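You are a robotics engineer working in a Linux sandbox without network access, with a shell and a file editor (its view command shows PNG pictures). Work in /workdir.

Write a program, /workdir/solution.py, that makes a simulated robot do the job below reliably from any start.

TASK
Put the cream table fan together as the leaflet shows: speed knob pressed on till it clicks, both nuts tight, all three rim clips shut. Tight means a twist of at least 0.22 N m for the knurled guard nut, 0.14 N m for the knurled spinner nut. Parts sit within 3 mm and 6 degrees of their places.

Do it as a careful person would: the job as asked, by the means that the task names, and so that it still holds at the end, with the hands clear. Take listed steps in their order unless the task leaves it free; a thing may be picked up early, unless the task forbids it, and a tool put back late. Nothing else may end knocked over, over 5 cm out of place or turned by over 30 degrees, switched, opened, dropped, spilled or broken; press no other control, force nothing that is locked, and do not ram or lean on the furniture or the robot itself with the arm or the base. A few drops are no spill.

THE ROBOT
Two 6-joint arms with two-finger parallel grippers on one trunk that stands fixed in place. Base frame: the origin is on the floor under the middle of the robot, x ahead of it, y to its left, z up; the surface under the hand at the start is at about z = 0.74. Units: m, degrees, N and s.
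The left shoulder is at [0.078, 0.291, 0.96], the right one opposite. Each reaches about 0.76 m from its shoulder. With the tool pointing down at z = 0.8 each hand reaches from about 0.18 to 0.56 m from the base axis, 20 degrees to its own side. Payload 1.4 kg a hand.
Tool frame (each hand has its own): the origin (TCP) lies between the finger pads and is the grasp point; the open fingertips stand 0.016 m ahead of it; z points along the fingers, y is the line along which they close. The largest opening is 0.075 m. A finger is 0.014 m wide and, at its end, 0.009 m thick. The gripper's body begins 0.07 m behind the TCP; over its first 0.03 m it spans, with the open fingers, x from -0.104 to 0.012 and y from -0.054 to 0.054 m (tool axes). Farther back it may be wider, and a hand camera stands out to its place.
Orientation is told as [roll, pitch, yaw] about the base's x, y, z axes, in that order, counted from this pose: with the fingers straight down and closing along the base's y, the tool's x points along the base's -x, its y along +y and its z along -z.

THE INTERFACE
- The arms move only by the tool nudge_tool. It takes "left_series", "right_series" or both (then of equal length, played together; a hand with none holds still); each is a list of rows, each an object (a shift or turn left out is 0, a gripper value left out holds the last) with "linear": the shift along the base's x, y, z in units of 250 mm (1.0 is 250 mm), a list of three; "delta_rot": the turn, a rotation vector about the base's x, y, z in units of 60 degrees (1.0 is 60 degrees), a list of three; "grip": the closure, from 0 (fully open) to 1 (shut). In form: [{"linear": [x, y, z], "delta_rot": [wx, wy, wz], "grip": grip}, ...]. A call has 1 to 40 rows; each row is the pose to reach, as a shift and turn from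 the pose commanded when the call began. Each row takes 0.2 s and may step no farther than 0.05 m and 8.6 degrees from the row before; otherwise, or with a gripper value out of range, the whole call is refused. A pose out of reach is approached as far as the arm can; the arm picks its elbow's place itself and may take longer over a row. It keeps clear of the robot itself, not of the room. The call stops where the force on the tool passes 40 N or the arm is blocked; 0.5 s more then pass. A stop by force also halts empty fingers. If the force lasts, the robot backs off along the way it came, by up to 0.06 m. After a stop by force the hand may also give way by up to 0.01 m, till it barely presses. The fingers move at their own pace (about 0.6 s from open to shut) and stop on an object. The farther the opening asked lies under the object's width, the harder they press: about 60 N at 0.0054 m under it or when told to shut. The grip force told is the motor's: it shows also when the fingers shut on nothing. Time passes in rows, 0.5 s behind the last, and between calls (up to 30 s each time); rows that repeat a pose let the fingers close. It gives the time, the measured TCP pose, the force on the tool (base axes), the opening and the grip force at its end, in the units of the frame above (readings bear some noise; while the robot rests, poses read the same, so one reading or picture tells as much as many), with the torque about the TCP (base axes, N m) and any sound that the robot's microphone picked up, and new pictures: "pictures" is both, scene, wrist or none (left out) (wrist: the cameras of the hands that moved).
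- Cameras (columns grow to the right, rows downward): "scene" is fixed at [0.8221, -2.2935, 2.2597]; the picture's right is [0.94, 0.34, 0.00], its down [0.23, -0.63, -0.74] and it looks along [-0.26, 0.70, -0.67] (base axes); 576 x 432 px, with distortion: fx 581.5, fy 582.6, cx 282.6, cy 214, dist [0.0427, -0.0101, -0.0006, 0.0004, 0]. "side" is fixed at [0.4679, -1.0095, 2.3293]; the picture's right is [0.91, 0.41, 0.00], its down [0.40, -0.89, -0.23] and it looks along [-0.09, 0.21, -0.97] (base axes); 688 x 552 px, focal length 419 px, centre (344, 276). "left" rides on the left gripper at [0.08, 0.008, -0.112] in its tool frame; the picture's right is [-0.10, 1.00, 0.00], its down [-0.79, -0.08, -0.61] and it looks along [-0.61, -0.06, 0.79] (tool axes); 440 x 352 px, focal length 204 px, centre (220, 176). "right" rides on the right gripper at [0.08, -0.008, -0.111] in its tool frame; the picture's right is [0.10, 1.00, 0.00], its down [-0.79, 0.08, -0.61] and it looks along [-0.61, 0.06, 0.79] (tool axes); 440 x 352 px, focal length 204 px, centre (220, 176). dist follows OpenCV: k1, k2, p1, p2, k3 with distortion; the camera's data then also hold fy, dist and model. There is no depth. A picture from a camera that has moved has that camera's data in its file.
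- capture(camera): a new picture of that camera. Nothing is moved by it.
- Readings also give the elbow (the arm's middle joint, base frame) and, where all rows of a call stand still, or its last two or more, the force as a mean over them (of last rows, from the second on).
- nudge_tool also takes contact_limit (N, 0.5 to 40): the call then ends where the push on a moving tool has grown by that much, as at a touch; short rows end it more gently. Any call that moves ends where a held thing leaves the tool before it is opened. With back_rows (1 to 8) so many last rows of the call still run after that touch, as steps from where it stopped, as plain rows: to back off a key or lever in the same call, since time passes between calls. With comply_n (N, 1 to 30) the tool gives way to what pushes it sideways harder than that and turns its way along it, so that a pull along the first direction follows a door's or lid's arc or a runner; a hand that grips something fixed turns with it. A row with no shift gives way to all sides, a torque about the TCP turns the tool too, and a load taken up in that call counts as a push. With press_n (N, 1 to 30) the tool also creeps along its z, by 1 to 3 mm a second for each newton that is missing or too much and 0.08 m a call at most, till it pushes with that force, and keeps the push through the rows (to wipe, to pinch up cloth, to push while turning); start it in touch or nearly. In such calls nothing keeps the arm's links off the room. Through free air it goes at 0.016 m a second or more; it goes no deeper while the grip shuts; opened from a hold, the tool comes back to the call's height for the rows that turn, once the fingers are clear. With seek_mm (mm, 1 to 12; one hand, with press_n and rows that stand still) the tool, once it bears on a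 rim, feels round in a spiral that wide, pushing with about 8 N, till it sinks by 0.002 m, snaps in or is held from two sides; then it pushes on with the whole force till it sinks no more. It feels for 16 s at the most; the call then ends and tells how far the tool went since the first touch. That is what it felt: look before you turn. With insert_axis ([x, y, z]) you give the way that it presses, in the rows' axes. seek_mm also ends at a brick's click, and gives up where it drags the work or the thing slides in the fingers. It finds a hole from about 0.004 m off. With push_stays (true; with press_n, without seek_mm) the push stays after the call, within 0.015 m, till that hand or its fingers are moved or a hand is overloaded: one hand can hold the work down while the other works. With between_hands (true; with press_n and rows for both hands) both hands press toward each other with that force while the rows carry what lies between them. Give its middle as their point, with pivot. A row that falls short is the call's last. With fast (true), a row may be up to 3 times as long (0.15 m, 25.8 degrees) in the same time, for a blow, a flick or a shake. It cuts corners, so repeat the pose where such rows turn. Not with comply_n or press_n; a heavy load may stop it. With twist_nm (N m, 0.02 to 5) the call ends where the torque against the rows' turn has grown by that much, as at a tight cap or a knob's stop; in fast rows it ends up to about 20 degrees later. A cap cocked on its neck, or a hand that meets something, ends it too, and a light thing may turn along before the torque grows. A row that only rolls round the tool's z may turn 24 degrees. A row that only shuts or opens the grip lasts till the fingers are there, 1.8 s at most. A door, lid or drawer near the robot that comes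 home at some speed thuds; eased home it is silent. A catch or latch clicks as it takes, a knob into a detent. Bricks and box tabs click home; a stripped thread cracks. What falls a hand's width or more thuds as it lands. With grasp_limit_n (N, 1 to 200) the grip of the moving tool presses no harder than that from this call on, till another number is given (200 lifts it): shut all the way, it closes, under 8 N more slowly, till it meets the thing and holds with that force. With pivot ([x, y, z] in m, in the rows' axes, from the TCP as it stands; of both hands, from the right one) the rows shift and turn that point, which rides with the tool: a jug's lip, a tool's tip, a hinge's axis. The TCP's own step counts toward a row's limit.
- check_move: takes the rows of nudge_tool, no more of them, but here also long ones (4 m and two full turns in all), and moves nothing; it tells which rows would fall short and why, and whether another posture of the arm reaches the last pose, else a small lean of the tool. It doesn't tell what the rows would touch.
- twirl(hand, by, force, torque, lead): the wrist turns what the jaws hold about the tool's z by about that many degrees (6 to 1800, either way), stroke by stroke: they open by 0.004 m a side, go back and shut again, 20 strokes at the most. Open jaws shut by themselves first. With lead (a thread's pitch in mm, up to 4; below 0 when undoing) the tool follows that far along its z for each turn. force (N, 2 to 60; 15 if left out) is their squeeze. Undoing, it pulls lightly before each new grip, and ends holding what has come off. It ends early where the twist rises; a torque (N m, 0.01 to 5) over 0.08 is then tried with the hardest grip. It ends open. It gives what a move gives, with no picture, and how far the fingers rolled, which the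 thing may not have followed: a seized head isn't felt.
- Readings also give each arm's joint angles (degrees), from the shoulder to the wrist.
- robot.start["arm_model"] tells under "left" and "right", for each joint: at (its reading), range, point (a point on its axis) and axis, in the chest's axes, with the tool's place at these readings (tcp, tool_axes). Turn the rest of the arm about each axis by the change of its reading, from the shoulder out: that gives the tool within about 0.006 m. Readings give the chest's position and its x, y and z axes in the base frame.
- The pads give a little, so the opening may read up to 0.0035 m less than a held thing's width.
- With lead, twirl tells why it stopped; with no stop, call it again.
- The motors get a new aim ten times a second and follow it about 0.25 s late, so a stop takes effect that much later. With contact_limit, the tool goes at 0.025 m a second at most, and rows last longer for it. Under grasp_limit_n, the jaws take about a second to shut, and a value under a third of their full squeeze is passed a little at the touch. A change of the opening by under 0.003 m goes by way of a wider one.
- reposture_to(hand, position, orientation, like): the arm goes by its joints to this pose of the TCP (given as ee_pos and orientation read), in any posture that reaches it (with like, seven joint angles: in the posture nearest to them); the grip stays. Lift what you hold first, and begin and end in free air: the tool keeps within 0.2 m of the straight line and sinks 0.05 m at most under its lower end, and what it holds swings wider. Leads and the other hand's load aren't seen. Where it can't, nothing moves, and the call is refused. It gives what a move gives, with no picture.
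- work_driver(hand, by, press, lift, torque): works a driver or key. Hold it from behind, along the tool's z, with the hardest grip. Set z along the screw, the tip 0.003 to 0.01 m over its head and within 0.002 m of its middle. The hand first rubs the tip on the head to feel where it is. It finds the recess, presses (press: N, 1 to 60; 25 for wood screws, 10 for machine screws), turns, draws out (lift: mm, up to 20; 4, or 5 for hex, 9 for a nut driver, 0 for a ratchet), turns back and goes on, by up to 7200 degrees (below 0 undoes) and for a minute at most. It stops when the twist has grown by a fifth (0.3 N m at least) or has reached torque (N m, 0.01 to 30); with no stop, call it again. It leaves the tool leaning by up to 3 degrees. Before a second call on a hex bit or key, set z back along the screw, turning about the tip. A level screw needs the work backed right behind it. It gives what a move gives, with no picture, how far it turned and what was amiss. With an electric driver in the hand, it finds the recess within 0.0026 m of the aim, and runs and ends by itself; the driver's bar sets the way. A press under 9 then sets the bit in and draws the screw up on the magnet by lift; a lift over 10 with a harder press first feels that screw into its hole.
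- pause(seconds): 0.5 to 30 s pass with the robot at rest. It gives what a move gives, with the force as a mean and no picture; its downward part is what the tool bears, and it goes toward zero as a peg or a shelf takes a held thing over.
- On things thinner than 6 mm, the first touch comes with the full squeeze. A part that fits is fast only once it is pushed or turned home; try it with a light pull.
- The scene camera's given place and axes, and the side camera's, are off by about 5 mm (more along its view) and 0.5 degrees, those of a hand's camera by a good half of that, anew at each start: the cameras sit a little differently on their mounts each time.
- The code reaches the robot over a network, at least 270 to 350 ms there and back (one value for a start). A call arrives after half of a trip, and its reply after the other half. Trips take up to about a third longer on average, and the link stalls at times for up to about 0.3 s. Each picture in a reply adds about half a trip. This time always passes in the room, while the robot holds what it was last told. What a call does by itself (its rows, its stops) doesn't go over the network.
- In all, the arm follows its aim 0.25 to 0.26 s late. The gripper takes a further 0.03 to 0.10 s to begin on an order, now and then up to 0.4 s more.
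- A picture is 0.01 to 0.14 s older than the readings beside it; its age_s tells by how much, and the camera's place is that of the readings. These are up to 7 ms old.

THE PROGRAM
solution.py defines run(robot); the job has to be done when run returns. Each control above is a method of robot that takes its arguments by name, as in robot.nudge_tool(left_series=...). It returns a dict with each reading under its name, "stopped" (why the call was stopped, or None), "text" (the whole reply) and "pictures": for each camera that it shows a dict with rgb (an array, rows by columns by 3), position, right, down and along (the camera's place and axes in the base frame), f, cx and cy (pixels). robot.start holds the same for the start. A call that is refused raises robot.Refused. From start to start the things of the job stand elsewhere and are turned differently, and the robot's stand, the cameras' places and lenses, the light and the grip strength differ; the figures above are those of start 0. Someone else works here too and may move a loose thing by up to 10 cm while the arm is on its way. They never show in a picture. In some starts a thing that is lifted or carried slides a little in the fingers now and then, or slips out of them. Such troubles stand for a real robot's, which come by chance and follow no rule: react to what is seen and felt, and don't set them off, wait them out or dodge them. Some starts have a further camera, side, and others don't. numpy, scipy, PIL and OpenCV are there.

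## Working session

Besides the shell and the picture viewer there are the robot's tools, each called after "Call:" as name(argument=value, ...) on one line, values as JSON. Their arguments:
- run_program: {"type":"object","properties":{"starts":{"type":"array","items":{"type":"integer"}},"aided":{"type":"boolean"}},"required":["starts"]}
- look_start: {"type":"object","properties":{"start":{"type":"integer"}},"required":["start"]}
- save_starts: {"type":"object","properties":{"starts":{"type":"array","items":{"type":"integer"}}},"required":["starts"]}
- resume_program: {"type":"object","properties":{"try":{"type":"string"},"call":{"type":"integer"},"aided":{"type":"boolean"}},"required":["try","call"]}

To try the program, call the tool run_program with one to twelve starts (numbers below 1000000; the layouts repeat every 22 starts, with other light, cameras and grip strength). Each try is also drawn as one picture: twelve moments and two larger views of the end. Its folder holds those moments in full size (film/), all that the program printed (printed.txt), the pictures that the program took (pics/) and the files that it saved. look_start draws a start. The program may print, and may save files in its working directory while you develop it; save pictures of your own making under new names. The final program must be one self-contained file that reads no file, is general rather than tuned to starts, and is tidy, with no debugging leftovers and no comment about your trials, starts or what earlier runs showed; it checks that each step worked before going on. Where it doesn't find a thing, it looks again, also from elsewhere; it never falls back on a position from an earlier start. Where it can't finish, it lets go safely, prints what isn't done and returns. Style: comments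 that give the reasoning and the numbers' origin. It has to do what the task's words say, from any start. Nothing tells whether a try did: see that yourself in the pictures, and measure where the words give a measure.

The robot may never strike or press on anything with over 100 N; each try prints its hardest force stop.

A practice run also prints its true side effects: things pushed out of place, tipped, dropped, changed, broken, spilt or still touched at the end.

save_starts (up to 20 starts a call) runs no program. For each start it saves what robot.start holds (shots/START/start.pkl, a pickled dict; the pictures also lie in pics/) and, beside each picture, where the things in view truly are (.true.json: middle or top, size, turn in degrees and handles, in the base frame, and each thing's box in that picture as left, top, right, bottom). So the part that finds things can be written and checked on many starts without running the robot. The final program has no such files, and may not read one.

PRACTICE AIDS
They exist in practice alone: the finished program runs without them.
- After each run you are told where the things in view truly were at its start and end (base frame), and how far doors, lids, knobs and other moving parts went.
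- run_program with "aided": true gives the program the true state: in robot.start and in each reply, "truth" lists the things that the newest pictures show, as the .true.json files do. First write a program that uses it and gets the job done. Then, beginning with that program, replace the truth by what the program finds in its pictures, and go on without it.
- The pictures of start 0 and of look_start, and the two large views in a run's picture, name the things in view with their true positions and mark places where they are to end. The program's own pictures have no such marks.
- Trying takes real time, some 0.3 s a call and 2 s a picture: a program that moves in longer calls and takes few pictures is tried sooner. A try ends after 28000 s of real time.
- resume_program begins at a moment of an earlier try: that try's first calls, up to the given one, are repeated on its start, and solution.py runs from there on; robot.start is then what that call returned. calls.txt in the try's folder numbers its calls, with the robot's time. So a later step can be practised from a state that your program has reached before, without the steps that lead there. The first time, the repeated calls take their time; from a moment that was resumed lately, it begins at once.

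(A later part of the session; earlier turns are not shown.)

```bash
cd /workdir; cat src/h_carry.py
```

```text
# ---------------------------------------------------------------- grasping and carrying

TURNS = np.arange(0, 360, 10.0)     # ways round a part from which a hand may come
LEANS = np.arange(0, 56, 5.0)
TIPS = np.tile(FINGER_POINTS[:, 2], 2) > -0.02


def fingertip(lean):
    """The point of the fingertips' end that a leaning hand brings onto a part's axis: near the lower corner."""
    ahead = 0.004 * np.clip(np.asarray(lean, float) / 20, -1, 1)
    return np.stack([ahead, 0 * ahead, 0 * ahead + 0.016], -1)


def pinch(azimuth, lean, low):
    """Tool poses that hold an upright cylinder, with the fingertips' lowest corner `low` over its foot.

    The fingers close along a level line, so the lean does not matter to the part."""
    azimuth, lean = np.broadcast_arrays(np.asarray(azimuth, float), np.asarray(lean, float))
    R, tip = tool(azimuth, lean), fingertip(lean)
    height = low + (0.007 - np.abs(tip[..., 0])) * np.abs(np.sin(np.radians(lean)))
    return height[..., None] * UP - apply(R, tip), R


def rim_grasps():
    """Tool poses on the rear guard's rim. Its wall slopes by 33 degrees, and so must the pads."""
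    side, lean, way = np.meshgrid([90.0, -90.0], np.arange(-10, 31, 5.0), TURNS, indexing="ij")
    slope = about([0, 1, 0], 33.0)
    R = slope @ tool(side, lean)
    p = [0.0868, 0, 0.033] - 0.012 * slope[:, 2] - apply(R, fingertip(lean))
    return apply(spin(way), p).reshape(-1, len(TURNS), 3), (spin(way) @ R).reshape(-1, len(TURNS), 3, 3), np.abs(lean).reshape(-1, len(TURNS))


class Hold:
    """The ways to hold a part: rows of like grasps, each from all ways round, in the part's frame."""

    def __init__(self, width, low=None, allowed=None):
        self.width = width
        self.opening = min(OPEN, width + 0.024)
        if low is None:
            self.p, self.R, lean = rim_grasps()
        else:
            way, lean = np.meshgrid(TURNS, LEANS)
            self.p, self.R = pinch(way, lean, low)
        self.cost = 0.003 * lean        # the more upright the hand, the better
        self.shunned = {hand: np.zeros(lean.shape) for hand in HANDS}   # what the grasps lose by failures
        self.allowed = np.ones(len(TURNS), bool) if allowed is None else allowed

    def fills(self, opening):
        """Whether the fingers' opening is that of the part; the pads give by up to 3.5 mm."""
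        return -0.0042 < opening - self.width < 0.004

    def shun(self, plan):
        """Make a grasp that has failed, and those like it, less likely to be chosen again."""
        rows, ways = np.indices(self.cost.shape)
        apart = np.hypot((rows - plan.row) / 2, wrap(ways - plan.way, len(TURNS)) / 3)
        self.shunned[plan.arm.name] += 0.25 * np.exp(-apart ** 2 / 2)

    def pose(self, row, way):
        return self.p[row, way], self.R[row, way]


class Plan:
    """A carry: the arm, its grasp, the degrees by which the part's goal is turned, and a mark for its ease."""

    GOOD = 1.25     # with 10 degrees left to every joint's limit and 9 mm of room, at both ends

    def __init__(self, mark=0.0, arm=None, row=0, way=0, turned=0.0):
        self.mark, self.arm, self.row, self.way, self.turned = mark, arm, row, way, turned


class Drag:
    """A slide of the propeller: marks for its end and for the whole, the arm and its tool's axes, the
    blade that is pushed on, the hub's way, and the parts that have to make room first."""

    def __init__(self, mark, gain, arm, blade, hubs, in_the_way):
        self.mark, self.gain, self.arm, self.R = mark, gain, arm, None
        self.blade, self.hubs, self.in_the_way = blade, hubs, in_the_way


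def best_of(plans):
    return max([Plan()] + list(plans), key=lambda plan: plan.mark)


def ablest(ends):
    """The arm that has the most ease at a goal."""
    return max(ends, key=lambda arm: ends[arm].clip(0).sum())


def lowest_tip(R):
    """From the TCP to the lowest point of the shut fingertips, for any stack of tool axes."""
    tips = FINGER_POINTS[FINGER_POINTS[:, 2] > 0.01]
    tips = np.r_[tips, tips * [1, -1, 1]] @ inverse(R)
    weight = np.exp(-(tips[..., 2:] - tips[..., 2:].min(-2, keepdims=True)) / 0.001)
    return (tips * weight).sum(-2) / weight.sum(-2)


HOVER = 0.04                                    # over a grasp: clear of all but the tallest part
BLADE_SPOT = np.array([0.056, 0.0, 0.011])      # the middle of a blade's upper face


class Carrier(Finder):
    """Finds grasps, picks parts up and sets them down."""

    def __init__(self, robot):
        super().__init__(robot)
        # A finger beside the propeller's hub stands in a gap between blades; the other one then
        # stands over the low half of a blade, which leaves the hub's upper 12 mm to hold.
        by_blades = np.isin((TURNS + 90) % 60, (40, 50))
        self.holds = {self.knob: Hold(0.0266, 0.003), self.nut: Hold(0.0442, 0.003), self.spinner: Hold(0.0302, 0.003),
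                      self.propeller: Hold(0.0396, 0.014, by_blades), self.front: Hold(0.0494, 0.045),
                      self.rear: Hold(0.006)}
        self.taken_from = None      # the pose from which the part in hand was picked up
        self.last_pick = None       # the hold and the plan of the last pick

    def play(self, arm, p, R, width=None, **options):
        reply = super().play(arm, p, R, width, **options)
        part = self.held(arm)
        if part and ("left the tool" in (reply["stopped"] or "") or not self.holds[part].fills(arm.width)):
            part.holder, part.strayed = None, True
            part.pose = np.r_[part.p[:2], TABLE], spin(part.yaw)
            raise Trouble(f"the {part.name} has slipped out of the fingers")
        if "meet the other arm" in reply["text"]:
            raise Trouble("the arms are in each other's way")
        return reply

    def hand_for(self, part, pose):
        """The tool pose that has a held part at a pose."""
        R = pose[1] @ part.in_hand[1].T
        return pose[0] - apply(R, part.in_hand[0]), R

    # ------------------------------------------------------------ choosing

    def ease(self, arm, poses, lift, width, but):
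        """How easily a hand comes down on poses from a height: 1 is ample, under 0 it does not work."""
        q, above = arm.solve(*poses), arm.solve(*raised(poses, lift))
        ease = (np.minimum(arm.margin(q), arm.margin(above)) - 5) / 20
        fine = ease > 0
        if fine.any():
            centres, radii = arm_balls(arm, np.array([q[fine], above[fine]]), width)
            centres[0, :, :FINGER_COUNT][:, TIPS, 2] += 0.012   # the fingertips are meant to come near the ground
            room = clearance(self.known_obstacles(arm, but), centres, radii).min(0)
            # The clutter's map is a few mm too fat, but lacks thin wires: a near pass will do, a wide one is better.
            berth = clearance([self.clutter], centres, radii).min(0)
            ease[fine] = np.min([ease[fine], (room - 0.006) / 0.012, (berth - 0.002) / 0.04], 0)
        return np.minimum(ease, 1)

    def ease_at(self, arm, part, pose, lift=HOVER):
        """The ease of each of a part's grasps, were the part at a pose."""
        hold = self.holds[part]
        return self.ease(arm, compose(pose, (hold.p, hold.R)), lift, hold.opening, [part])

    def pairing(self, arm, part, at_start, at_end, period):
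        """The best grasp for both ends of a carry. The goal may be turned by any multiple of the period."""
        hold = self.holds[part]
        shifts = np.arange(0, len(TURNS), int((period or 10) / 10))
        at_end = np.array([np.roll(at_end, -shift, 1) for shift in shifts])
        least = np.minimum(at_start, at_end)
        marks = 1 + least + 0.1 * (at_start + at_end) - hold.cost - hold.shunned[arm.name]
        marks = np.where((least > 0) & hold.allowed, np.maximum(marks, 0.01), 0)
        shift, row, way = np.unravel_index(marks.argmax(), marks.shape)
        return Plan(marks.max(), arm, row, way, TURNS[shifts[shift]])

    def plan(self, part, pose, ends, period):
        """The best carry from a pose; ends has each arm's ease at the goal."""
        return best_of(self.pairing(arm, part, self.ease_at(arm, part, pose), at_end, period)
                       for arm, at_end in ends.items() if at_end.max() > 0)

    def space(self, part, spots, but=()):
        """How much room a part would have round it at places on the bench."""
        # A small part needs room for the fingers that will fetch it.
        others = [lambda points, t=t: t.distance(points) - 0.015 * (t.radius < 0.03)
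                  for t in self.things if t is not part and t not in but]
        others += [self.clutter]
        room = np.min([distance(spots + height * UP) for distance in others for height in (0.01, 0.03)], 0) - part.radius
        return np.where(inside(self.area, spots[:, :2], 0.01 - 0.6 * part.radius), room, -1.0)

    # ------------------------------------------------------------ doing

    def pick(self, part, plan):
        arm, hold = plan.arm, self.holds[part]
        grasp = lambda height: raised(compose(part.pose, hold.pose(plan.row, plan.way)), height)
        self.last_pick = hold, plan
        self.send(arm, grasp(HOVER), hold.opening)
        self.confirm(part, [self.look(arm)])
        self.line(arm, *grasp(0.008), step=0.008)
        self.confirm(part, [self.look(arm)], 0.002)
        if self.settle(arm, *grasp(0), within=0.0012) > 0.004:
            part.strayed = True
            raise Trouble(f"the fingers do not get round the {part.name}")
        self.grip(arm, 0)
        if not hold.fills(arm.width):
            part.strayed = True
            raise Trouble(f"the fingers did not get hold of the {part.name}")
        # A part that is on the shaft has to come straight off it.
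        on_shaft = norm((part.p - self.fan.p)[:2]) < 0.03
        above = grasp(max(TABLE + SHAFT_TOP + 0.01 - part.p[2], 0.015) if on_shaft else HOVER)
        if part.p[2] < TABLE + 0.005:
            self.taken_from = part.pose
        part.holder, part.on_fan, part.in_hand = arm, None, relative(arm.pose(), part.pose)
        if part is not self.rear:
            part.in_hand[0][1] = 0      # the fingers have centred it
        part.as_gripped = part.in_hand
        self.line(arm, *above, step=0.005 if on_shaft else 0.015)
        self.track_load(arm, [self.look(arm)])

    def let_go(self, arm, width):
        """Open the fingers with the arm gone slack, so that it does not spring."""
        part = self.held(arm)
        self.lean_on(arm)
        if part:
            part.holder = None
        self.grip(arm, width)

    def draw_back(self, arm):
        """Draw the open fingers back along themselves, and a little up."""
        p, R = arm.pose()
        for back in (0.03 * R[:, 2] - 0.012 * UP, 0.03 * R[:, 2], -0.02 * UP):
            if arm.margin(arm.solve(p - back, R)) > 2:
                return self.line(arm, p - back, step=0.015)

    def set_down(self, arm, goal):
        part = self.held(arm)
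        self.travel(arm, self.hand_for(part, raised(goal, HOVER)))
        self.line(arm, *self.hand_for(part, raised(goal, 0.005)), step=0.012)
        self.line(arm, *self.hand_for(part, raised(goal, -0.001)), lead=self.lag(arm), step=0.003)
        self.let_go(arm, self.holds[part].opening)
        self.place(part, (np.r_[part.p[:2], TABLE], spin(part.yaw)))
        self.draw_back(arm)

    def plan_relay(self, part, worth, reach, but=()):
        """A carry to a spot of the bench to which `worth` gives a better mark, and that goal; or None.

        reach: the arm that will most likely take the part on from there; but: things that do not count."""
        spots = np.transpose(grid(np.arange(0.2, 0.8, 0.02), np.arange(-0.4, 0.4, 0.02), [TABLE]))
        space = self.space(part, spots, but)
        spots, space = spots[space > 0.012], space[space > 0.012]
        # A hand has the most freedom about half a metre from its shoulder.
        order = np.abs(norm((spots - reach.shoulder)[:, :2]) - 0.5) - np.minimum(space, 0.06) + 0.1 * norm(spots - part.p)
        starts = {arm: self.ease_at(arm, part, part.pose) for arm in self.arms}
        best, goal, tried = Plan(worth(part.pose) + 0.2), None, 0
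        for spot in spots[np.argsort(order)]:
            first = best_of(self.pairing(arm, part, at_start, self.ease_at(arm, part, (spot, part.pose[1])), None)
                            for arm, at_start in starts.items() if at_start.max() > 0)
            if first.mark:
                pose, tried = (spot, part.pose[1] @ spin(first.turned)), tried + 1
                second = worth(pose)
                first.mark = min(first.mark + 0.3, second) + 0.01 * second
                if first.mark > best.mark:
                    best, goal = first, pose
            if best.mark > Plan.GOOD + 0.3 or tried > (25 if goal else 80):
                break
        return goal and (best, goal)

    def relay(self, part, worth, reach):
        """Put a part on a spot of the bench to which `worth` gives a better mark; returns whether there was one."""
        found = self.plan_relay(part, worth, reach)
        if found:
            self.pick(part, found[0])
            self.set_down(found[0].arm, found[1])
        return bool(found)

    def supposing(self, thing, pose, question):
        """Answer a question as if a thing were at another pose."""
        real, thing.pose = thing.pose, pose
        answer = question()
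        thing.pose = real
        return answer

    # ------------------------------------------------------------ with the shut fingertips

    def touches(self, arm, part, point, R=None):
        """Tool axes with which the fingertips might bear on a point of a part, and their ease; the upright are liked."""
        if R is None:
            R = tool(*grid(self.facing(arm, point) + np.arange(-70, 71, 10.0), np.arange(10, 66, 5.0), np.arange(-90, 91, 45.0)))
        return R, self.ease(arm, (point - lowest_tip(R), R), 0.025, 0, [part]) * (0.8 - 0.2 * R[:, 2, 2])

    def touch(self, arm, R, part, spot, depth, check):
        """Set the shut fingertips on a spot of a part, and go on by a depth. check: tests a picture on the way."""
        tip = lowest_tip(R)
        self.send(arm, (part.at(spot) - tip + 0.025 * UP, R), 0.0)
        check([self.look(arm)])
        self.line(arm, part.at(spot) - tip + 0.012 * UP, R, step=0.005)
        self.settle(arm, part.at(spot) - tip + 0.005 * UP, R, within=0.0015)
        self.line(arm, part.at(spot) - tip - depth * UP, R, lead=self.lag(arm, push=1.0), step=0.003)

    def plan_drag(self, worth):
        """How to slide the propeller, by a fingertip on a blade, to where `worth` gives it a better mark; or None."""
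        part = self.propeller
        worth_at = lru_cache(None)(lambda x, y: worth(np.array([0.02 * x, 0.02 * y, TABLE])))
        nuts = [nut for nut in (self.nut, self.spinner) if not nut.on_fan]
        least = min(0.008, self.space(part, part.p[None], nuts)[0] - 0.002)
        holds = {}
        for blade in (0.0, 120.0, 240.0):
            for arm in self.arms:
                R, ease = self.touches(arm, part, part.at(spin(blade) @ BLADE_SPOT))
                if ease.max() > 0:
                    holds[blade, arm] = R[ease > 0], ease[ease > 0]
        drags = []
        for way, distance in zip(*grid(np.arange(0, 360, 15.0), np.arange(0.03, 0.22, 0.02))):
            hubs = part.p + np.linspace(0, distance, 9)[:, None] * heading(way)
            if holds and self.space(part, hubs, nuts).min() > least:
                mark = worth_at(*np.round(hubs[-1, :2] / 0.02).astype(int))
                in_the_way = [nut for nut in nuts if self.in_swath(nut, nut.p, hubs)]
                for blade, arm in holds:
                    # The blade rises by 15 degrees anticlockwise, and the push tips it outward by 11.
                    # Down a slope of 17 degrees the fingertip slides off.
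                    askew = np.radians(way - part.yaw - blade)
                    downhill = 11 * np.cos(askew) - 15 * np.sin(askew)
                    cost = distance + 0.3 * len(in_the_way) + 0.04 * max(downhill - 5, 0)
                    drags.append(Drag(mark, mark - cost, arm, blade, hubs, in_the_way))
        best, best_total = None, -np.inf
        for drag in sorted(drags, key=lambda drag: -drag.gain)[:120]:
            if drag.gain + 0.6 > best_total and drag.mark > worth_at(*np.round(part.p[:2] / 0.02).astype(int)) + 0.05:
                R, ease = holds[drag.blade, drag.arm]
                tips = drag.hubs[[4, 8]] + part.pose[1] @ spin(drag.blade) @ BLADE_SPOT
                ease = np.min([ease] + [self.touches(drag.arm, part, tip, R)[1] for tip in tips], 0)
                if ease.max() > 0 and drag.gain + 0.6 * ease.max() > best_total:
                    best, best_total, drag.R = drag, drag.gain + 0.6 * ease.max(), R[ease.argmax()]
        return best

    def in_swath(self, part, spot, hubs):
        return norm((hubs - spot)[:, :2]).min() < self.propeller.radius + part.radius + 0.012

    def drag(self, drag):
        """Slide the propeller over the bench, and find where it has got to.

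        Its friction on the bench acts right under the fingertip, so it does not turn."""
        part, arm = self.propeller, drag.arm
        # The propeller tips till the blade rests on the bench, which takes the fingertip down by 7 mm.
        self.touch(arm, drag.R, part, spin(drag.blade) @ BLADE_SPOT, 0.007, lambda views: self.confirm(part, views))
        self.lean_on(arm, 4.0)
        start, R = arm.pose()
        self.line(arm, start + (drag.hubs[-1] - part.p) * [1, 1, 0], R, push=4.0, step=0.008)
        self.lean_on(arm)
        part.pose, part.strayed = (part.p + (arm.pose()[0] - start) * [1, 1, 0], part.pose[1]), True
        self.line(arm, arm.pose()[0] + 0.032 * UP, R, step=0.008)
        if not self.refit(part, [self.look(arm)], [0.006, 0.006, 0.001, 0, 0, 4], FAR):
            self.find_again(part)
```

```bash
cd /workdir; cat src/i_build.py
```

```text
# ---------------------------------------------------------------- putting the fan together

# Where each part's foot belongs, in the fan's frame.
KNOB_SEAT, REAR_SEAT, NUT_SEAT = STEM + 0.001 * UP, FACE * UP, 0.1507 * UP
PROPELLER_SEAT, SPINNER_SEAT, FRONT_SEAT = 0.169 * UP, 0.1945 * UP, 0.181 * UP
PROPELLER_CLEAR = SHAFT_TOP - PROPELLER_SEAT[2] + 0.016
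FRONT_CLEAR = SPINNER_SEAT[2] + 0.019 - FRONT_SEAT[2] + 0.012     # over the spinner nut
# A clip is pushed by this point inside the shut fingertips, on an arc of this radius about its hinge.
KNUCKLE, ARC = np.array([0.0, 0.0, 0.010]), 0.0185


class Fitter(Carrier):
    """The leaflet's steps. Each may be run again after a failure, from wherever its part then is."""

    hanging = NO_LEAD   # the lag of the hand that last came down through free air with a part

    def seat_ease(self, part, seat, lift):
        """Each arm's ease at a seat. Leaning by over 40 degrees, a hand neither sees nor holds its part well."""
        cost = self.holds[part].cost
        return {arm: self.ease_at(arm, part, (self.fan.at(seat), self.fan.pose[1]), lift) - 24 * np.maximum(cost - 0.12, 0)
                for arm in self.arms}

    def both_views(self, arm, watched):
        return [self.look(arm)] + ([self.look(self.other(arm))] if watched else [])

    def offset(self, part, seat):
        """How far a part is beside and above its seat."""
        off = relative(self.fan.pose, part.pose)[0] - seat
        return norm(off[:2]), off[2]

    def over(self, part, seat, height):
        """The tool pose that has the held part so high over its seat, which is a pose in the fan's frame."""
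        return self.hand_for(part, raised(compose(self.fan.pose, seat), height))

    def bring(self, arm, seat, clear, gap):
        """Carry the held part over its seat at a clear height, and let it hang `gap` over the seat, true to the
        fan as both hands' cameras see the two. Returns whether the other hand found a place to watch from."""
        part = self.held(arm)
        self.travel(arm, self.over(part, seat, clear))
        target = self.fan.at(seat[0]) + gap * UP
        own = unit((target - self.camera(arm, *arm.pose())[0]) * [1, 1, 0])
        # Seen from the side, and 35 degrees from above, which also shows what is inside the guard.
        watched = self.watch(self.other(arm), target, lambda sight: -np.abs(sight @ own) - np.abs(sight[:, 2] + 0.57),
                             through=[part, self.fan, self.rear])
        self.track_both(arm, watched)
        self.settle(arm, *self.over(part, seat, clear), within=0.0025)
        self.line(arm, *self.over(part, seat, gap), lead=self.lag(arm), step=0.006)
        self.align(arm, seat, gap, watched)
        return watched

    def track_both(self, arm, watched):
        views = self.both_views(arm, watched)
        self.track_fan(views)
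        self.track_load(arm, views)

    def align(self, arm, seat, height, watched):
        """Look and correct till the held part hangs plumb over its seat."""
        part = self.held(arm)
        for _ in range(4):
            self.track_both(arm, watched)
            beside, above = self.offset(part, seat[0])
            askew = np.degrees(norm(rotvec(part.pose[1] @ (self.fan.pose[1] @ seat[1]).T)))
            off = max(beside, askew / 1500, abs(above - height) / 5)
            if off > 0.0006:
                self.settle(arm, *self.over(part, seat, height))
            if off < 0.0015:
                break
        self.hanging = self.lag(arm)

    def pushing(self, push):
        """The lead with which a part that is let down bears on its seat with so many N."""
        return self.hanging[0] - push / STIFFNESS * UP, self.hanging[1]

    def lower(self, arm, seat, entry):
        """Let the held part down on its seat, which it meets at the height `entry`; returns how high it stays.

        From here on the fan guides the part, and correcting would only shove the fan."""
        part = self.held(arm)
        above = lambda: self.offset(part, seat[0])[1]
        if entry > 0.008:
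            self.line(arm, *self.over(part, seat, entry - 0.006), lead=self.hanging, step=0.002)
            if above() > entry - 0.002:
                self.feel_in(arm, self.over(part, seat, entry - 0.006), self.hanging)
            if above() > entry - 0.002:
                return above()
        self.line(arm, *self.over(part, seat, 0), lead=self.pushing(1.5), step=0.003)
        if part is self.rear and above() > 0.002:     # it may stand on the pins
            rocked = [self.over(part, (seat[0], seat[1] @ spin(angle)), 0) for angle in 3 * np.sin(np.linspace(0, 4 * np.pi, 25))]
            self.trace(arm, *map(np.array, zip(*rocked)), lead=self.pushing(2.0), step=0.003)
        return above()

    def feel_in(self, arm, pose, lead):
        """Circle a part that bears on a rim. The joints' friction swallows the first 3 mm of the circles."""
        share = np.linspace(0, 1, 40)
        radius = 0.0055 * np.minimum(np.minimum(4 * share, 0.5 + 0.6 * share), 8 * (1 - share))
        self.trace(arm, pose[0] + radius[:, None] * heading(900 * share), np.array([pose[1]] * 40), lead=lead, step=0.003)

    def lift_off(self, arm, place, height):
        """Raise the held part from its place, with pulls too light to lift the fan; returns whether it came."""
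        part = self.held(arm)
        seat = place, spin(part.yaw - self.fan.yaw)
        while self.offset(part, place)[1] < height - 0.003:
            before = self.offset(part, place)[1]
            self.line(arm, *self.over(part, seat, before + 0.013), lead=self.hanging, step=0.004)
            if self.offset(part, place)[1] < before + 0.003:
                return False
        return True

    def leave(self, arm, width=None):
        """Let go of a part on the fan."""
        part = self.held(arm)
        self.let_go(arm, width or self.holds[part].opening)
        part.on_fan = relative(self.fan.pose, part.pose)

    def seated(self, part, seat, views, proud=0.0):
        """Whether pictures show a part on its seat, or at most `proud` over it.

        On its seat it is centred by its fit, so sideways the pictures need only rule out that it lies beside it."""
        self.track_fan(views)
        if not self.refit(part, views, [0.001, 0.001, 0.002, 2, 2, 3], FAR[2:]):
            return False
        beside, above = self.offset(part, seat)
        return beside < 0.004 and above < proud + 0.0022 and part.tilt < 4

    def put_on(self, part, place, period, clear, entry, proud=0.0):
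        """Fetch a part and lower it on its place, which it meets at the height `entry`. It may stay `proud` over it."""
        plan = self.fetch(part, self.seat_ease(part, place, clear), period)
        arm, seat = plan.arm, (place, spin(plan.turned))
        watched = self.bring(arm, seat, clear, entry + 0.004)
        for _ in range(3):
            if self.lower(arm, seat, entry) < proud + 0.003:
                break
            if not self.lift_off(arm, place, entry + 0.004):
                self.line(arm, *self.over(part, seat, 0), lead=self.pushing(3.0), step=0.003)
                break
            self.settle(arm, *self.over(part, seat, entry + 0.004), within=0.001)
            self.align(arm, seat, entry + 0.004, watched)
        else:
            raise Trouble(f"the {part.name} does not go on")
        self.leave(arm)
        self.draw_back(arm)
        if not self.seated(part, place, self.both_views(arm, watched), proud):
            raise Trouble(f"the {part.name} does not sit on its place")

    # ------------------------------------------------------------ knob

    def fit_knob(self):
        """Hang the knob on its stem, then press it home with the fingertips: held, it would be tilted and jam."""
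        knob, top = self.knob, self.knob.height * UP
        if not (knob.on_fan and self.offset(knob, KNOB_SEAT)[1] < 0.006):
            self.sounds = ""
            self.put_on(knob, KNOB_SEAT, None, 0.03, STEM_TOP - KNOB_SEAT[2], 0.003)
        ways = []
        for arm in self.arms:
            R, ease = self.touches(arm, knob, knob.at(top))
            R, ease = R[ease > 0], ease[ease > 0]
            # The less the wrist has to be strained, the surer is the push's direction.
            strain = norm(arm.strain(arm.solve(knob.at(top) - lowest_tip(R), R)))
            ways += [(mark, arm, axes) for mark, axes in zip(np.minimum(ease, 0.6) - 40 * strain, R)]
        if not ways:
            raise Trouble("no hand reaches the speed knob")
        _, arm, R = max(ways, key=lambda way: way[0])
        clicked = lambda: "snap" in self.sounds or "click" in self.sounds
        if not clicked():
            self.touch(arm, R, knob, top, 0.001, self.track_fan)
            for push in (5, 10, 15, 20, 25, 30):
                if clicked() or self.lean_on(arm, push)["stopped"]:
                    break
            self.lean_on(arm)
            self.line(arm, arm.pose()[0] + 0.025 * UP, R, step=0.008)
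            self.seated(knob, KNOB_SEAT, [self.look(arm)])
        if not clicked():
            raise Trouble("the speed knob does not click")

    # ------------------------------------------------------------ rear guard and propeller

    def fit_rear_guard(self):
        if not self.rear.on_fan:
            self.look_ahead()
        self.put_on(self.rear, REAR_SEAT, 180, SHAFT_TOP - FACE + 0.015, BOSS_TOP - FACE)

    def later(self, question):
        """Answer a question about the time when the rear guard will be on the fan."""
        return self.supposing(self.rear, (self.fan.at(REAR_SEAT), self.fan.pose[1]), question)

    def ends(self, part):
        """Each arm's ease in bringing a nut or the front guard to the fan."""
        if part is self.front:
            return self.later(lambda: self.seat_ease(part, FRONT_SEAT, FRONT_CLEAR))
        return self.later(lambda: self.stroke_ease(part, NUT_SEAT if part is self.nut else SPINNER_SEAT)[1])

    def shift(self, part, taken=lambda spot: False):
        """Move a part whose turn is still to come to where it is better to be had, and off the spots that are taken."""
        ends = self.ends(part)
        worth = lambda pose: -1.0 if taken(pose[0]) else self.later(lambda: self.plan(part, pose, ends, part.period).mark)
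        return self.relay(part, worth, ablest(ends))

    def make_room(self, part, worth, reach):
        """Move a later part off a spot where this one can be handed on; returns whether that was possible."""
        for other in (self.spinner, self.front):
            if other is not part and not other.on_fan:
                found = self.supposing(other, raised(other.pose, -1.0), lambda: self.plan_relay(part, worth, reach))
                if found and self.shift(other, lambda spot: norm(spot - found[1][0]) < part.span + other.span + 0.02):
                    return True
        return False

    def fetch(self, part, ends, period):
        """Pick a part up with a grasp that also works at its goal, first bringing it nearer if need be."""
        worth = lambda pose: self.plan(part, pose, ends, period).mark
        for _ in range(4):
            mark = worth(part.pose)
            if mark >= Plan.GOOD or not (self.relay(part, worth, ablest(ends)) or not mark and self.make_room(part, worth, ablest(ends))):
                break
        plan = self.plan(part, part.pose, ends, period)
        if not plan.mark:
            raise Trouble(f"no hand can carry the {part.name} to the fan")
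        self.pick(part, plan)
        return plan

    def propeller_marks(self):
        """A mark for where the propeller lies, and a function that gives such a mark for any spot.

        It is that of the carry to the fan; where a hand can at least pick it up and hand it on, it is up to 0.9."""
        part = self.propeller
        ends = self.later(lambda: self.seat_ease(part, PROPELLER_SEAT, PROPELLER_CLEAR))

        def worth(spot, turns=(-1, 0, 1)):      # a drag may turn it a little
            starts = {arm: self.later(lambda: self.ease_at(arm, part, (spot, part.pose[1]))) for arm in self.arms}
            mark = min(best_of(self.pairing(arm, part, np.roll(at_start, turned, 1), ends[arm], None)
                               for arm, at_start in starts.items()).mark for turned in turns)
            mark = max(mark, 0.9 * max((ease * self.holds[part].allowed).max() for ease in starts.values()))
            # Of spots that are out of reach, the nearer are better.
            return mark or -4 * max(min(norm((spot - arm.shoulder)[:2]) for arm in self.arms) - 0.6, 0)

        return worth(part.p, [0]), worth

    def draw_propeller_near(self):
        """The propeller mostly lies too far away to be gripped by its hub; a blade is nearer."""
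        for _ in range(6):
            mark, worth = self.propeller_marks()
            drag = mark < Plan.GOOD and self.plan_drag(worth)
            if not drag or drag.mark < mark + 0.05:
                return
            if not drag.in_the_way:
                self.drag(drag)
            elif not self.shift(drag.in_the_way[0], lambda spot: self.in_swath(drag.in_the_way[0], spot, drag.hubs)):
                return

    def look_ahead(self):
        """The mounted rear guard overhangs the bench: first move the parts to which it would bar the way."""
        for nut in (self.nut, self.spinner):
            if self.later(lambda: max(self.ease_at(arm, nut, nut.pose).max() for arm in self.arms)) < 0.3:
                self.shift(nut)
        mark, worth = self.propeller_marks()
        if mark < 0.5:
            drag = self.later(lambda: self.plan_drag(worth))
            if not drag or drag.mark < 0.5:
                self.draw_propeller_near()

    def fit_propeller(self):
        if self.propeller.p[2] < TABLE + 0.005:
            self.draw_propeller_near()
        self.put_on(self.propeller, PROPELLER_SEAT, None, PROPELLER_CLEAR, SHAFT_TOP - PROPELLER_SEAT[2])

    # ------------------------------------------------------------ nuts

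    def fit_guard_nut(self):
        self.screw_on(self.nut, NUT_SEAT, BOSS_TOP, 0.22)

    def fit_spinner(self):
        self.screw_on(self.spinner, SPINNER_SEAT, SHAFT_TOP, 0.14)

    def stroke_ease(self, nut, place):
        """The longest stroke (degrees) that a hand makes with ease, and each arm's ease for grasps that begin it."""
        above, down = self.seat_ease(nut, place, SHAFT_TOP - place[2] + 0.012), self.seat_ease(nut, place, 0.012)
        for stroke in (100, 80, 60, 40):
            ends = {arm: np.min([above[arm]] + [np.roll(down[arm], k, 1) for k in range(stroke // 10 + 1)], 0) for arm in self.arms}
            if max(ease.max() for ease in ends.values()) > 0.4:
                break
        return stroke, ends

    def swing(self, arm, degrees, **options):
        """Turn the hand clockwise about the fan's shaft, which is how both threads tighten."""
        p, R = arm.pose()
        turns = spin(np.linspace(0, -degrees, 30)[1:])
        return self.trace(arm, self.fan.p + turns @ (p - self.fan.p), turns @ R, **options)

    def start_nut(self, arm, seat, top, stroke, clear):
        """Set the held nut on its thread and turn it till a light pull shows that the thread has taken it."""
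        nut, entry = self.held(arm), top - seat[0][2]
        for _ in range(4):
            self.bring(arm, seat, clear, entry + 0.004)
            self.line(arm, *self.over(nut, seat, entry - 0.004), lead=self.pushing(1.0), step=0.002)
            self.park(self.other(arm))
            self.swing(arm, stroke, lead=(-0.003 * UP, np.eye(3)), swing=5, twist_nm=0.1)
            if not self.lift_off(arm, seat[0], clear):
                return self.lean_on(arm)
        raise Trouble(f"the thread does not take the {nut.name}")

    def regrip(self, arm, nut, row, azimuth, force, lead):
        """Swing the open hand back round a nut on the fan, and grip it there.

        The joints' friction is the same at each stroke: returns the lead that will make up for it next time."""
        centre = np.r_[self.fan.p[:2], nut.p[2]], np.eye(3)
        now = bearing(arm.pose()[1][:, 1]) - 90
        p, R = compose(centre, pinch(np.linspace(azimuth - wrap(azimuth - now), azimuth, 30)[1:], LEANS[row], 0.0035))
        self.trace(arm, p, R, lead=lead)
        lead = self.lag(arm)
        if norm(arm.pose()[0] - p[-1]) > 0.0018:
            self.settle(arm, p[-1], R[-1], within=0.0015)
        self.grip(arm, 0, force)
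        if not self.holds[nut].fills(arm.width):
            nut.strayed = True
            raise Trouble(f"the fingers did not get hold of the {nut.name}")
        return lead

    def measure_nut(self, arm, nut, place):
        """How high over its seat a nut is on its thread: as the hand's camera shows it, or else as reckoned."""
        views = [self.look(arm)]
        self.track_fan(views)
        self.place(nut, (np.r_[self.fan.p[:2], nut.p[2]], np.eye(3)))
        self.refit(nut, views, [0.0005, 0.0005, 0.002, 1, 1, 0])
        return self.offset(nut, place)[1]

    def screw_on(self, nut, place, top, tight):
        """Run a nut down its thread in strokes, and tighten it to well over `tight` (N m)."""
        clear, opening = SHAFT_TOP - place[2] + 0.012, self.holds[nut].width + 0.012
        stroke, ends = self.stroke_ease(nut, place)
        if nut.on_fan:
            plan = best_of(self.pairing(arm, nut, ease, ease, 360) for arm, ease in ends.items())
            if not plan.mark:
                raise Trouble(f"no hand can turn the {nut.name}")
            arm, azimuth = plan.arm, self.fan.yaw + TURNS[plan.way]
            grasp = compose((np.r_[self.fan.p[:2], nut.p[2]], np.eye(3)), pinch(azimuth, LEANS[plan.row], 0.0035))
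            self.send(arm, raised(grasp, clear - 0.01), opening)
            self.track_fan([self.look(arm)])
            self.line(arm, *grasp, step=0.01)
        else:
            plan = self.fetch(nut, ends, None)
            arm, azimuth = plan.arm, self.fan.yaw + TURNS[plan.way] + plan.turned
            self.start_nut(arm, (place, spin(plan.turned)), top, stroke, clear)
            self.leave(arm, opening)
        # Both threads have a pitch of 1.25 mm, so 10 mm of them take 8 turns.
        snug, lead, above = 0, NO_LEAD, 0.0     # snug: how many strokes on end have stopped on their twist
        for count in range(int(11 * 360 / stroke)):
            if snug or count % 4 == 0:
                above = self.measure_nut(arm, nut, place)
            if snug and above < 0.0015 * snug:
                self.regrip(arm, nut, plan.row, azimuth, 50, lead)
                # Pushing down keeps the fan from turning along. Slow rows keep the stop from coming late.
                self.lean_on(arm, 4.0)
                reply = self.swing(arm, min(stroke, 50), push=4.0, swing=1.5, twist_nm=1.6 * tight)
                self.let_go(arm, opening)
                if "torque" in (reply["stopped"] or ""):
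                    self.draw_back(arm)
                    if self.measure_nut(arm, nut, place) < 0.003:
                        return
                    raise Trouble(f"the {nut.name} has jammed above its seat")
                snug = min(snug, 1)
            else:
                lead = self.regrip(arm, nut, plan.row, azimuth, 20, lead)
                reply = self.swing(arm, stroke, lead=(-0.0005 * UP, np.eye(3)), swing=7 if above > 0.003 else 5, twist_nm=0.075)
                snug = snug + 1 if "torque" in (reply["stopped"] or "") else 0
                self.grip(arm, opening)
                self.place(nut, raised(nut.pose, -0.00125 * stroke / 360 * (not snug)))
        raise Trouble(f"the {nut.name} does not get tight")

    # ------------------------------------------------------------ front guard and clips

    def fit_front_guard(self):
        self.put_on(self.front, FRONT_SEAT, 120, FRONT_CLEAR, 0.006)

    def clip_views(self):
        """Pictures of the clips, from above and as far as can be from outside: the cage then hides the least."""
        views = []
        for arm in self.arms:
            self.park(self.other(arm))
            for clip in CLIP_TURNS:
                outward = self.front.pose[1] @ heading(clip)
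                if self.watch(arm, self.front.at(spin(clip) @ HINGE), lambda sight: -2 * np.abs(sight[:, 2] + 0.75) - sight @ outward,
                              through=[self.front, self.rear]):
                    views.append(self.look(arm))
        if not (views and self.refit(self.front, views, [0.003, 0.003, 0.001, 1, 1, 0], FAR[2:])):
            raise Trouble("the front guard is not to be seen on the fan")
        self.track_clips(views, 66)
        # The guard sits on the rear one, so the fan is wherever the guard is; its base tells how it is turned.
        seen = self.front.pose
        guess = seen[0] - FRONT_SEAT, self.fan.pose[1]
        found = fit(self.fan.shape, views, guess, [0.001, 0.001, 0.001, 0, 0, 3], FAR[2:], self.covers(self.fan))
        self.place(self.fan, found.pose if found.support > THERE else guess)
        self.place(self.front, seen)
        return views

    def is_shut(self, clip, views):
        """Whether the views would show a clip's tab if it were open, and do not."""
        marks, pixels = (table[0] for table in tab_marks(views, self.front.pose, [clip], CLIP_ANGLES, self.blue_covers()))
        return pixels[-1] > 40 and marks[1:].max() < max(marks[0], TAB_SEEN)

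    def turn_front(self, degrees):
        """Turn the front guard on the rim, by its cap."""
        guard, hold = self.front, self.holds[self.front]
        ends = self.seat_ease(guard, FRONT_SEAT, 0.025)
        plan = best_of(self.pairing(arm, guard, np.roll(ease, 1, 1), np.minimum(ease, np.roll(ease, 2, 1)), 360) for arm, ease in ends.items())
        if not plan.mark:
            raise Trouble("no hand can turn the front guard")
        arm = plan.arm
        grasp = lambda height: raised(compose((guard.p, self.fan.pose[1]), hold.pose(plan.row, plan.way - 1)), height)
        self.send(arm, grasp(0.025), hold.opening)
        self.line(arm, *grasp(0.005), step=0.01)
        self.settle(arm, *grasp(0), within=0.001)
        self.grip(arm, 0, 20)
        self.swing(arm, -degrees, lead=self.lag(arm), swing=2)
        self.let_go(arm, hold.opening)
        self.place(guard, (guard.p, guard.pose[1] @ spin(degrees)))
        self.draw_back(arm)

    def square_front(self):
        """See that the front guard has a clip at the fan's back, as in the leaflet; returns the last pictures."""
        for _ in range(4):
            views = self.clip_views()
            askew = wrap(self.front.yaw - self.fan.yaw, 120)
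            if abs(askew) < 2.5:
                return views
            self.turn_front(-askew)
        raise Trouble("the front guard stays turned off its place")

    def on_arc(self, clip, R, angle, radius=ARC):
        """Where the TCP is when the fingertips stand at an angle from straight below a clip's hinge."""
        local = HINGE + radius * about([0, -1, 0], np.asarray(angle, float)) @ -UP
        return self.front.at(local @ spin(clip).T) - apply(R, KNUCKLE)

    def pusher(self, arm, clip):
        """The tool axes with which a hand best pushes a clip shut, and a mark for them."""
        azimuth, lean, roll = grid(self.facing(arm, self.front.p) + np.arange(-120, 121, 10.0), np.arange(0, 91, 10.0), np.arange(-90, 91, 45.0))
        R = tool(azimuth, lean, roll)
        dome = self.front.bodies[:-len(CLIP_TURNS)]
        obstacles = self.known_obstacles(arm, [self.front]) + [self.clutter, lambda points: self.front.distance(points, dome)]
        margin, room = np.full(len(R), 99.0), np.full(len(R), 1.0)
        for angle, radius in ((150, 0.045), (150, ARC), (90, ARC), (30, ARC), (60, 0.04)):
            q = arm.solve(self.on_arc(clip, R, angle, radius), R)
            margin = np.minimum(margin, arm.margin(q))
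            good = (margin > 5) & (room > 0.001)
            centres, radii = arm_balls(arm, q[good], 0)
            behind = np.r_[np.tile(FINGER_POINTS[:, 2], 2) < 0.004, np.ones(len(radii) - FINGER_COUNT, bool)]
            room[good] = np.minimum(room[good], clearance(obstacles, centres[:, behind], radii[behind]))
        inward = unit(-self.front.pose[1] @ heading(clip) - UP)
        marks = 2 + R[:, :, 2] @ inward + 60 * np.minimum(room, 0.012) + np.minimum(margin, 20) / 40 - 0.001 * np.abs(roll)
        marks *= (margin > 5) & (room > 0.001)
        return marks.max(), arm, R[marks.argmax()]

    def push_clip(self, clip, last):
        """Swing a clip down with the shut fingertips, to the angle `last`. It takes 1 to 2 N."""
        mark, arm, R = max((self.pusher(arm, clip) for arm in self.arms), key=lambda way: way[0])
        if not mark:
            raise Trouble("no hand reaches one of the clips")
        self.send(arm, (self.on_arc(clip, R, 150, 0.045), R), 0.0)
        views = [self.look(arm)]    # the last push may have turned the guard
        if self.refit(self.front, views, [0.0015, 0.0015, 0.0007, 0, 0, 0]):
            self.track_clips(views, 12)
        self.line(arm, self.on_arc(clip, R, 150, 0.025), R, step=0.01)
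        self.settle(arm, self.on_arc(clip, R, 150), R, within=0.001)
        lead = self.lag(arm)
        for angles in np.array_split(np.linspace(150, last, 25)[1:], 4):
            self.trace(arm, self.on_arc(clip, R, angles), np.array([R] * len(angles)), lead=lead, step=0.003)
        self.line(arm, self.on_arc(clip, R, 60, 0.04), R, step=0.01)

    def shut_clips(self):
        self.square_front()
        open_clips = CLIP_TURNS
        for last in (25, 20, 15, 15):
            for clip in open_clips:
                self.push_clip(clip, last)
            views = self.square_front()
            open_clips = [clip for clip in CLIP_TURNS if not self.is_shut(clip, views)]
            if not open_clips:
                return
        raise Trouble("a clip stays open")

    # ------------------------------------------------------------ failures

    def clear_hands(self):
        """Put back what a hand still holds, or leave it on the fan if it is fast there, and park both."""
        for arm in self.arms:
            part = self.held(arm)
            if part:
                self.park(self.other(arm))
            if part and norm((part.p - self.fan.at(STEM if part is self.knob else UP))[:2]) < 0.01:
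                place = relative(self.fan.pose, part.pose)[0]
                if not self.lift_off(arm, place, (STEM_TOP + 0.01 if part is self.knob else 0.225) - place[2]):
                    self.leave(arm)
                    self.draw_back(arm)
        for arm in sorted(self.arms, key=lambda arm: self.held(arm) is not None):
            if self.held(arm):
                self.set_down(arm, self.taken_from)
            elif 0.002 < arm.width and arm.gripping:
                self.let_go(arm, min(OPEN, arm.width + 0.02))
                self.draw_back(arm)
            self.park(arm)

    def persist(self, step, tries=5):
        """Do a step; after a failure clear the hands, find what has strayed, and do it again."""
        for attempt in range(tries):
            try:
                if attempt:
                    self.clear_hands()
                for thing in self.things:
                    if thing.strayed:
                        self.find_again(thing)
                return step()
            except Trouble as why:
                print(f"{step.__name__}: {why}")
                trouble = why
                if self.last_pick:
                    self.last_pick[0].shun(self.last_pick[1])
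        raise trouble


def run(robot):
    fitter = Fitter(robot)
    steps = [("the speed knob", fitter.fit_knob), ("the rear guard", fitter.fit_rear_guard),
             ("the guard nut", fitter.fit_guard_nut), ("the propeller", fitter.fit_propeller),
             ("the spinner nut", fitter.fit_spinner), ("the front guard", fitter.fit_front_guard),
             ("the rim clips", fitter.shut_clips)]
    try:
        fitter.take_stock()
        while steps:
            fitter.persist(steps[0][1])
            steps.pop(0)
        print("The fan is put together.")
    except Trouble as why:
        print(f"Giving up: {why}. Not done: {', '.join(name for name, _ in steps)}.")
    for _ in range(3):
        try:
            return fitter.clear_hands()
        except Trouble as why:
            print(f"Clearing the hands: {why}")
```

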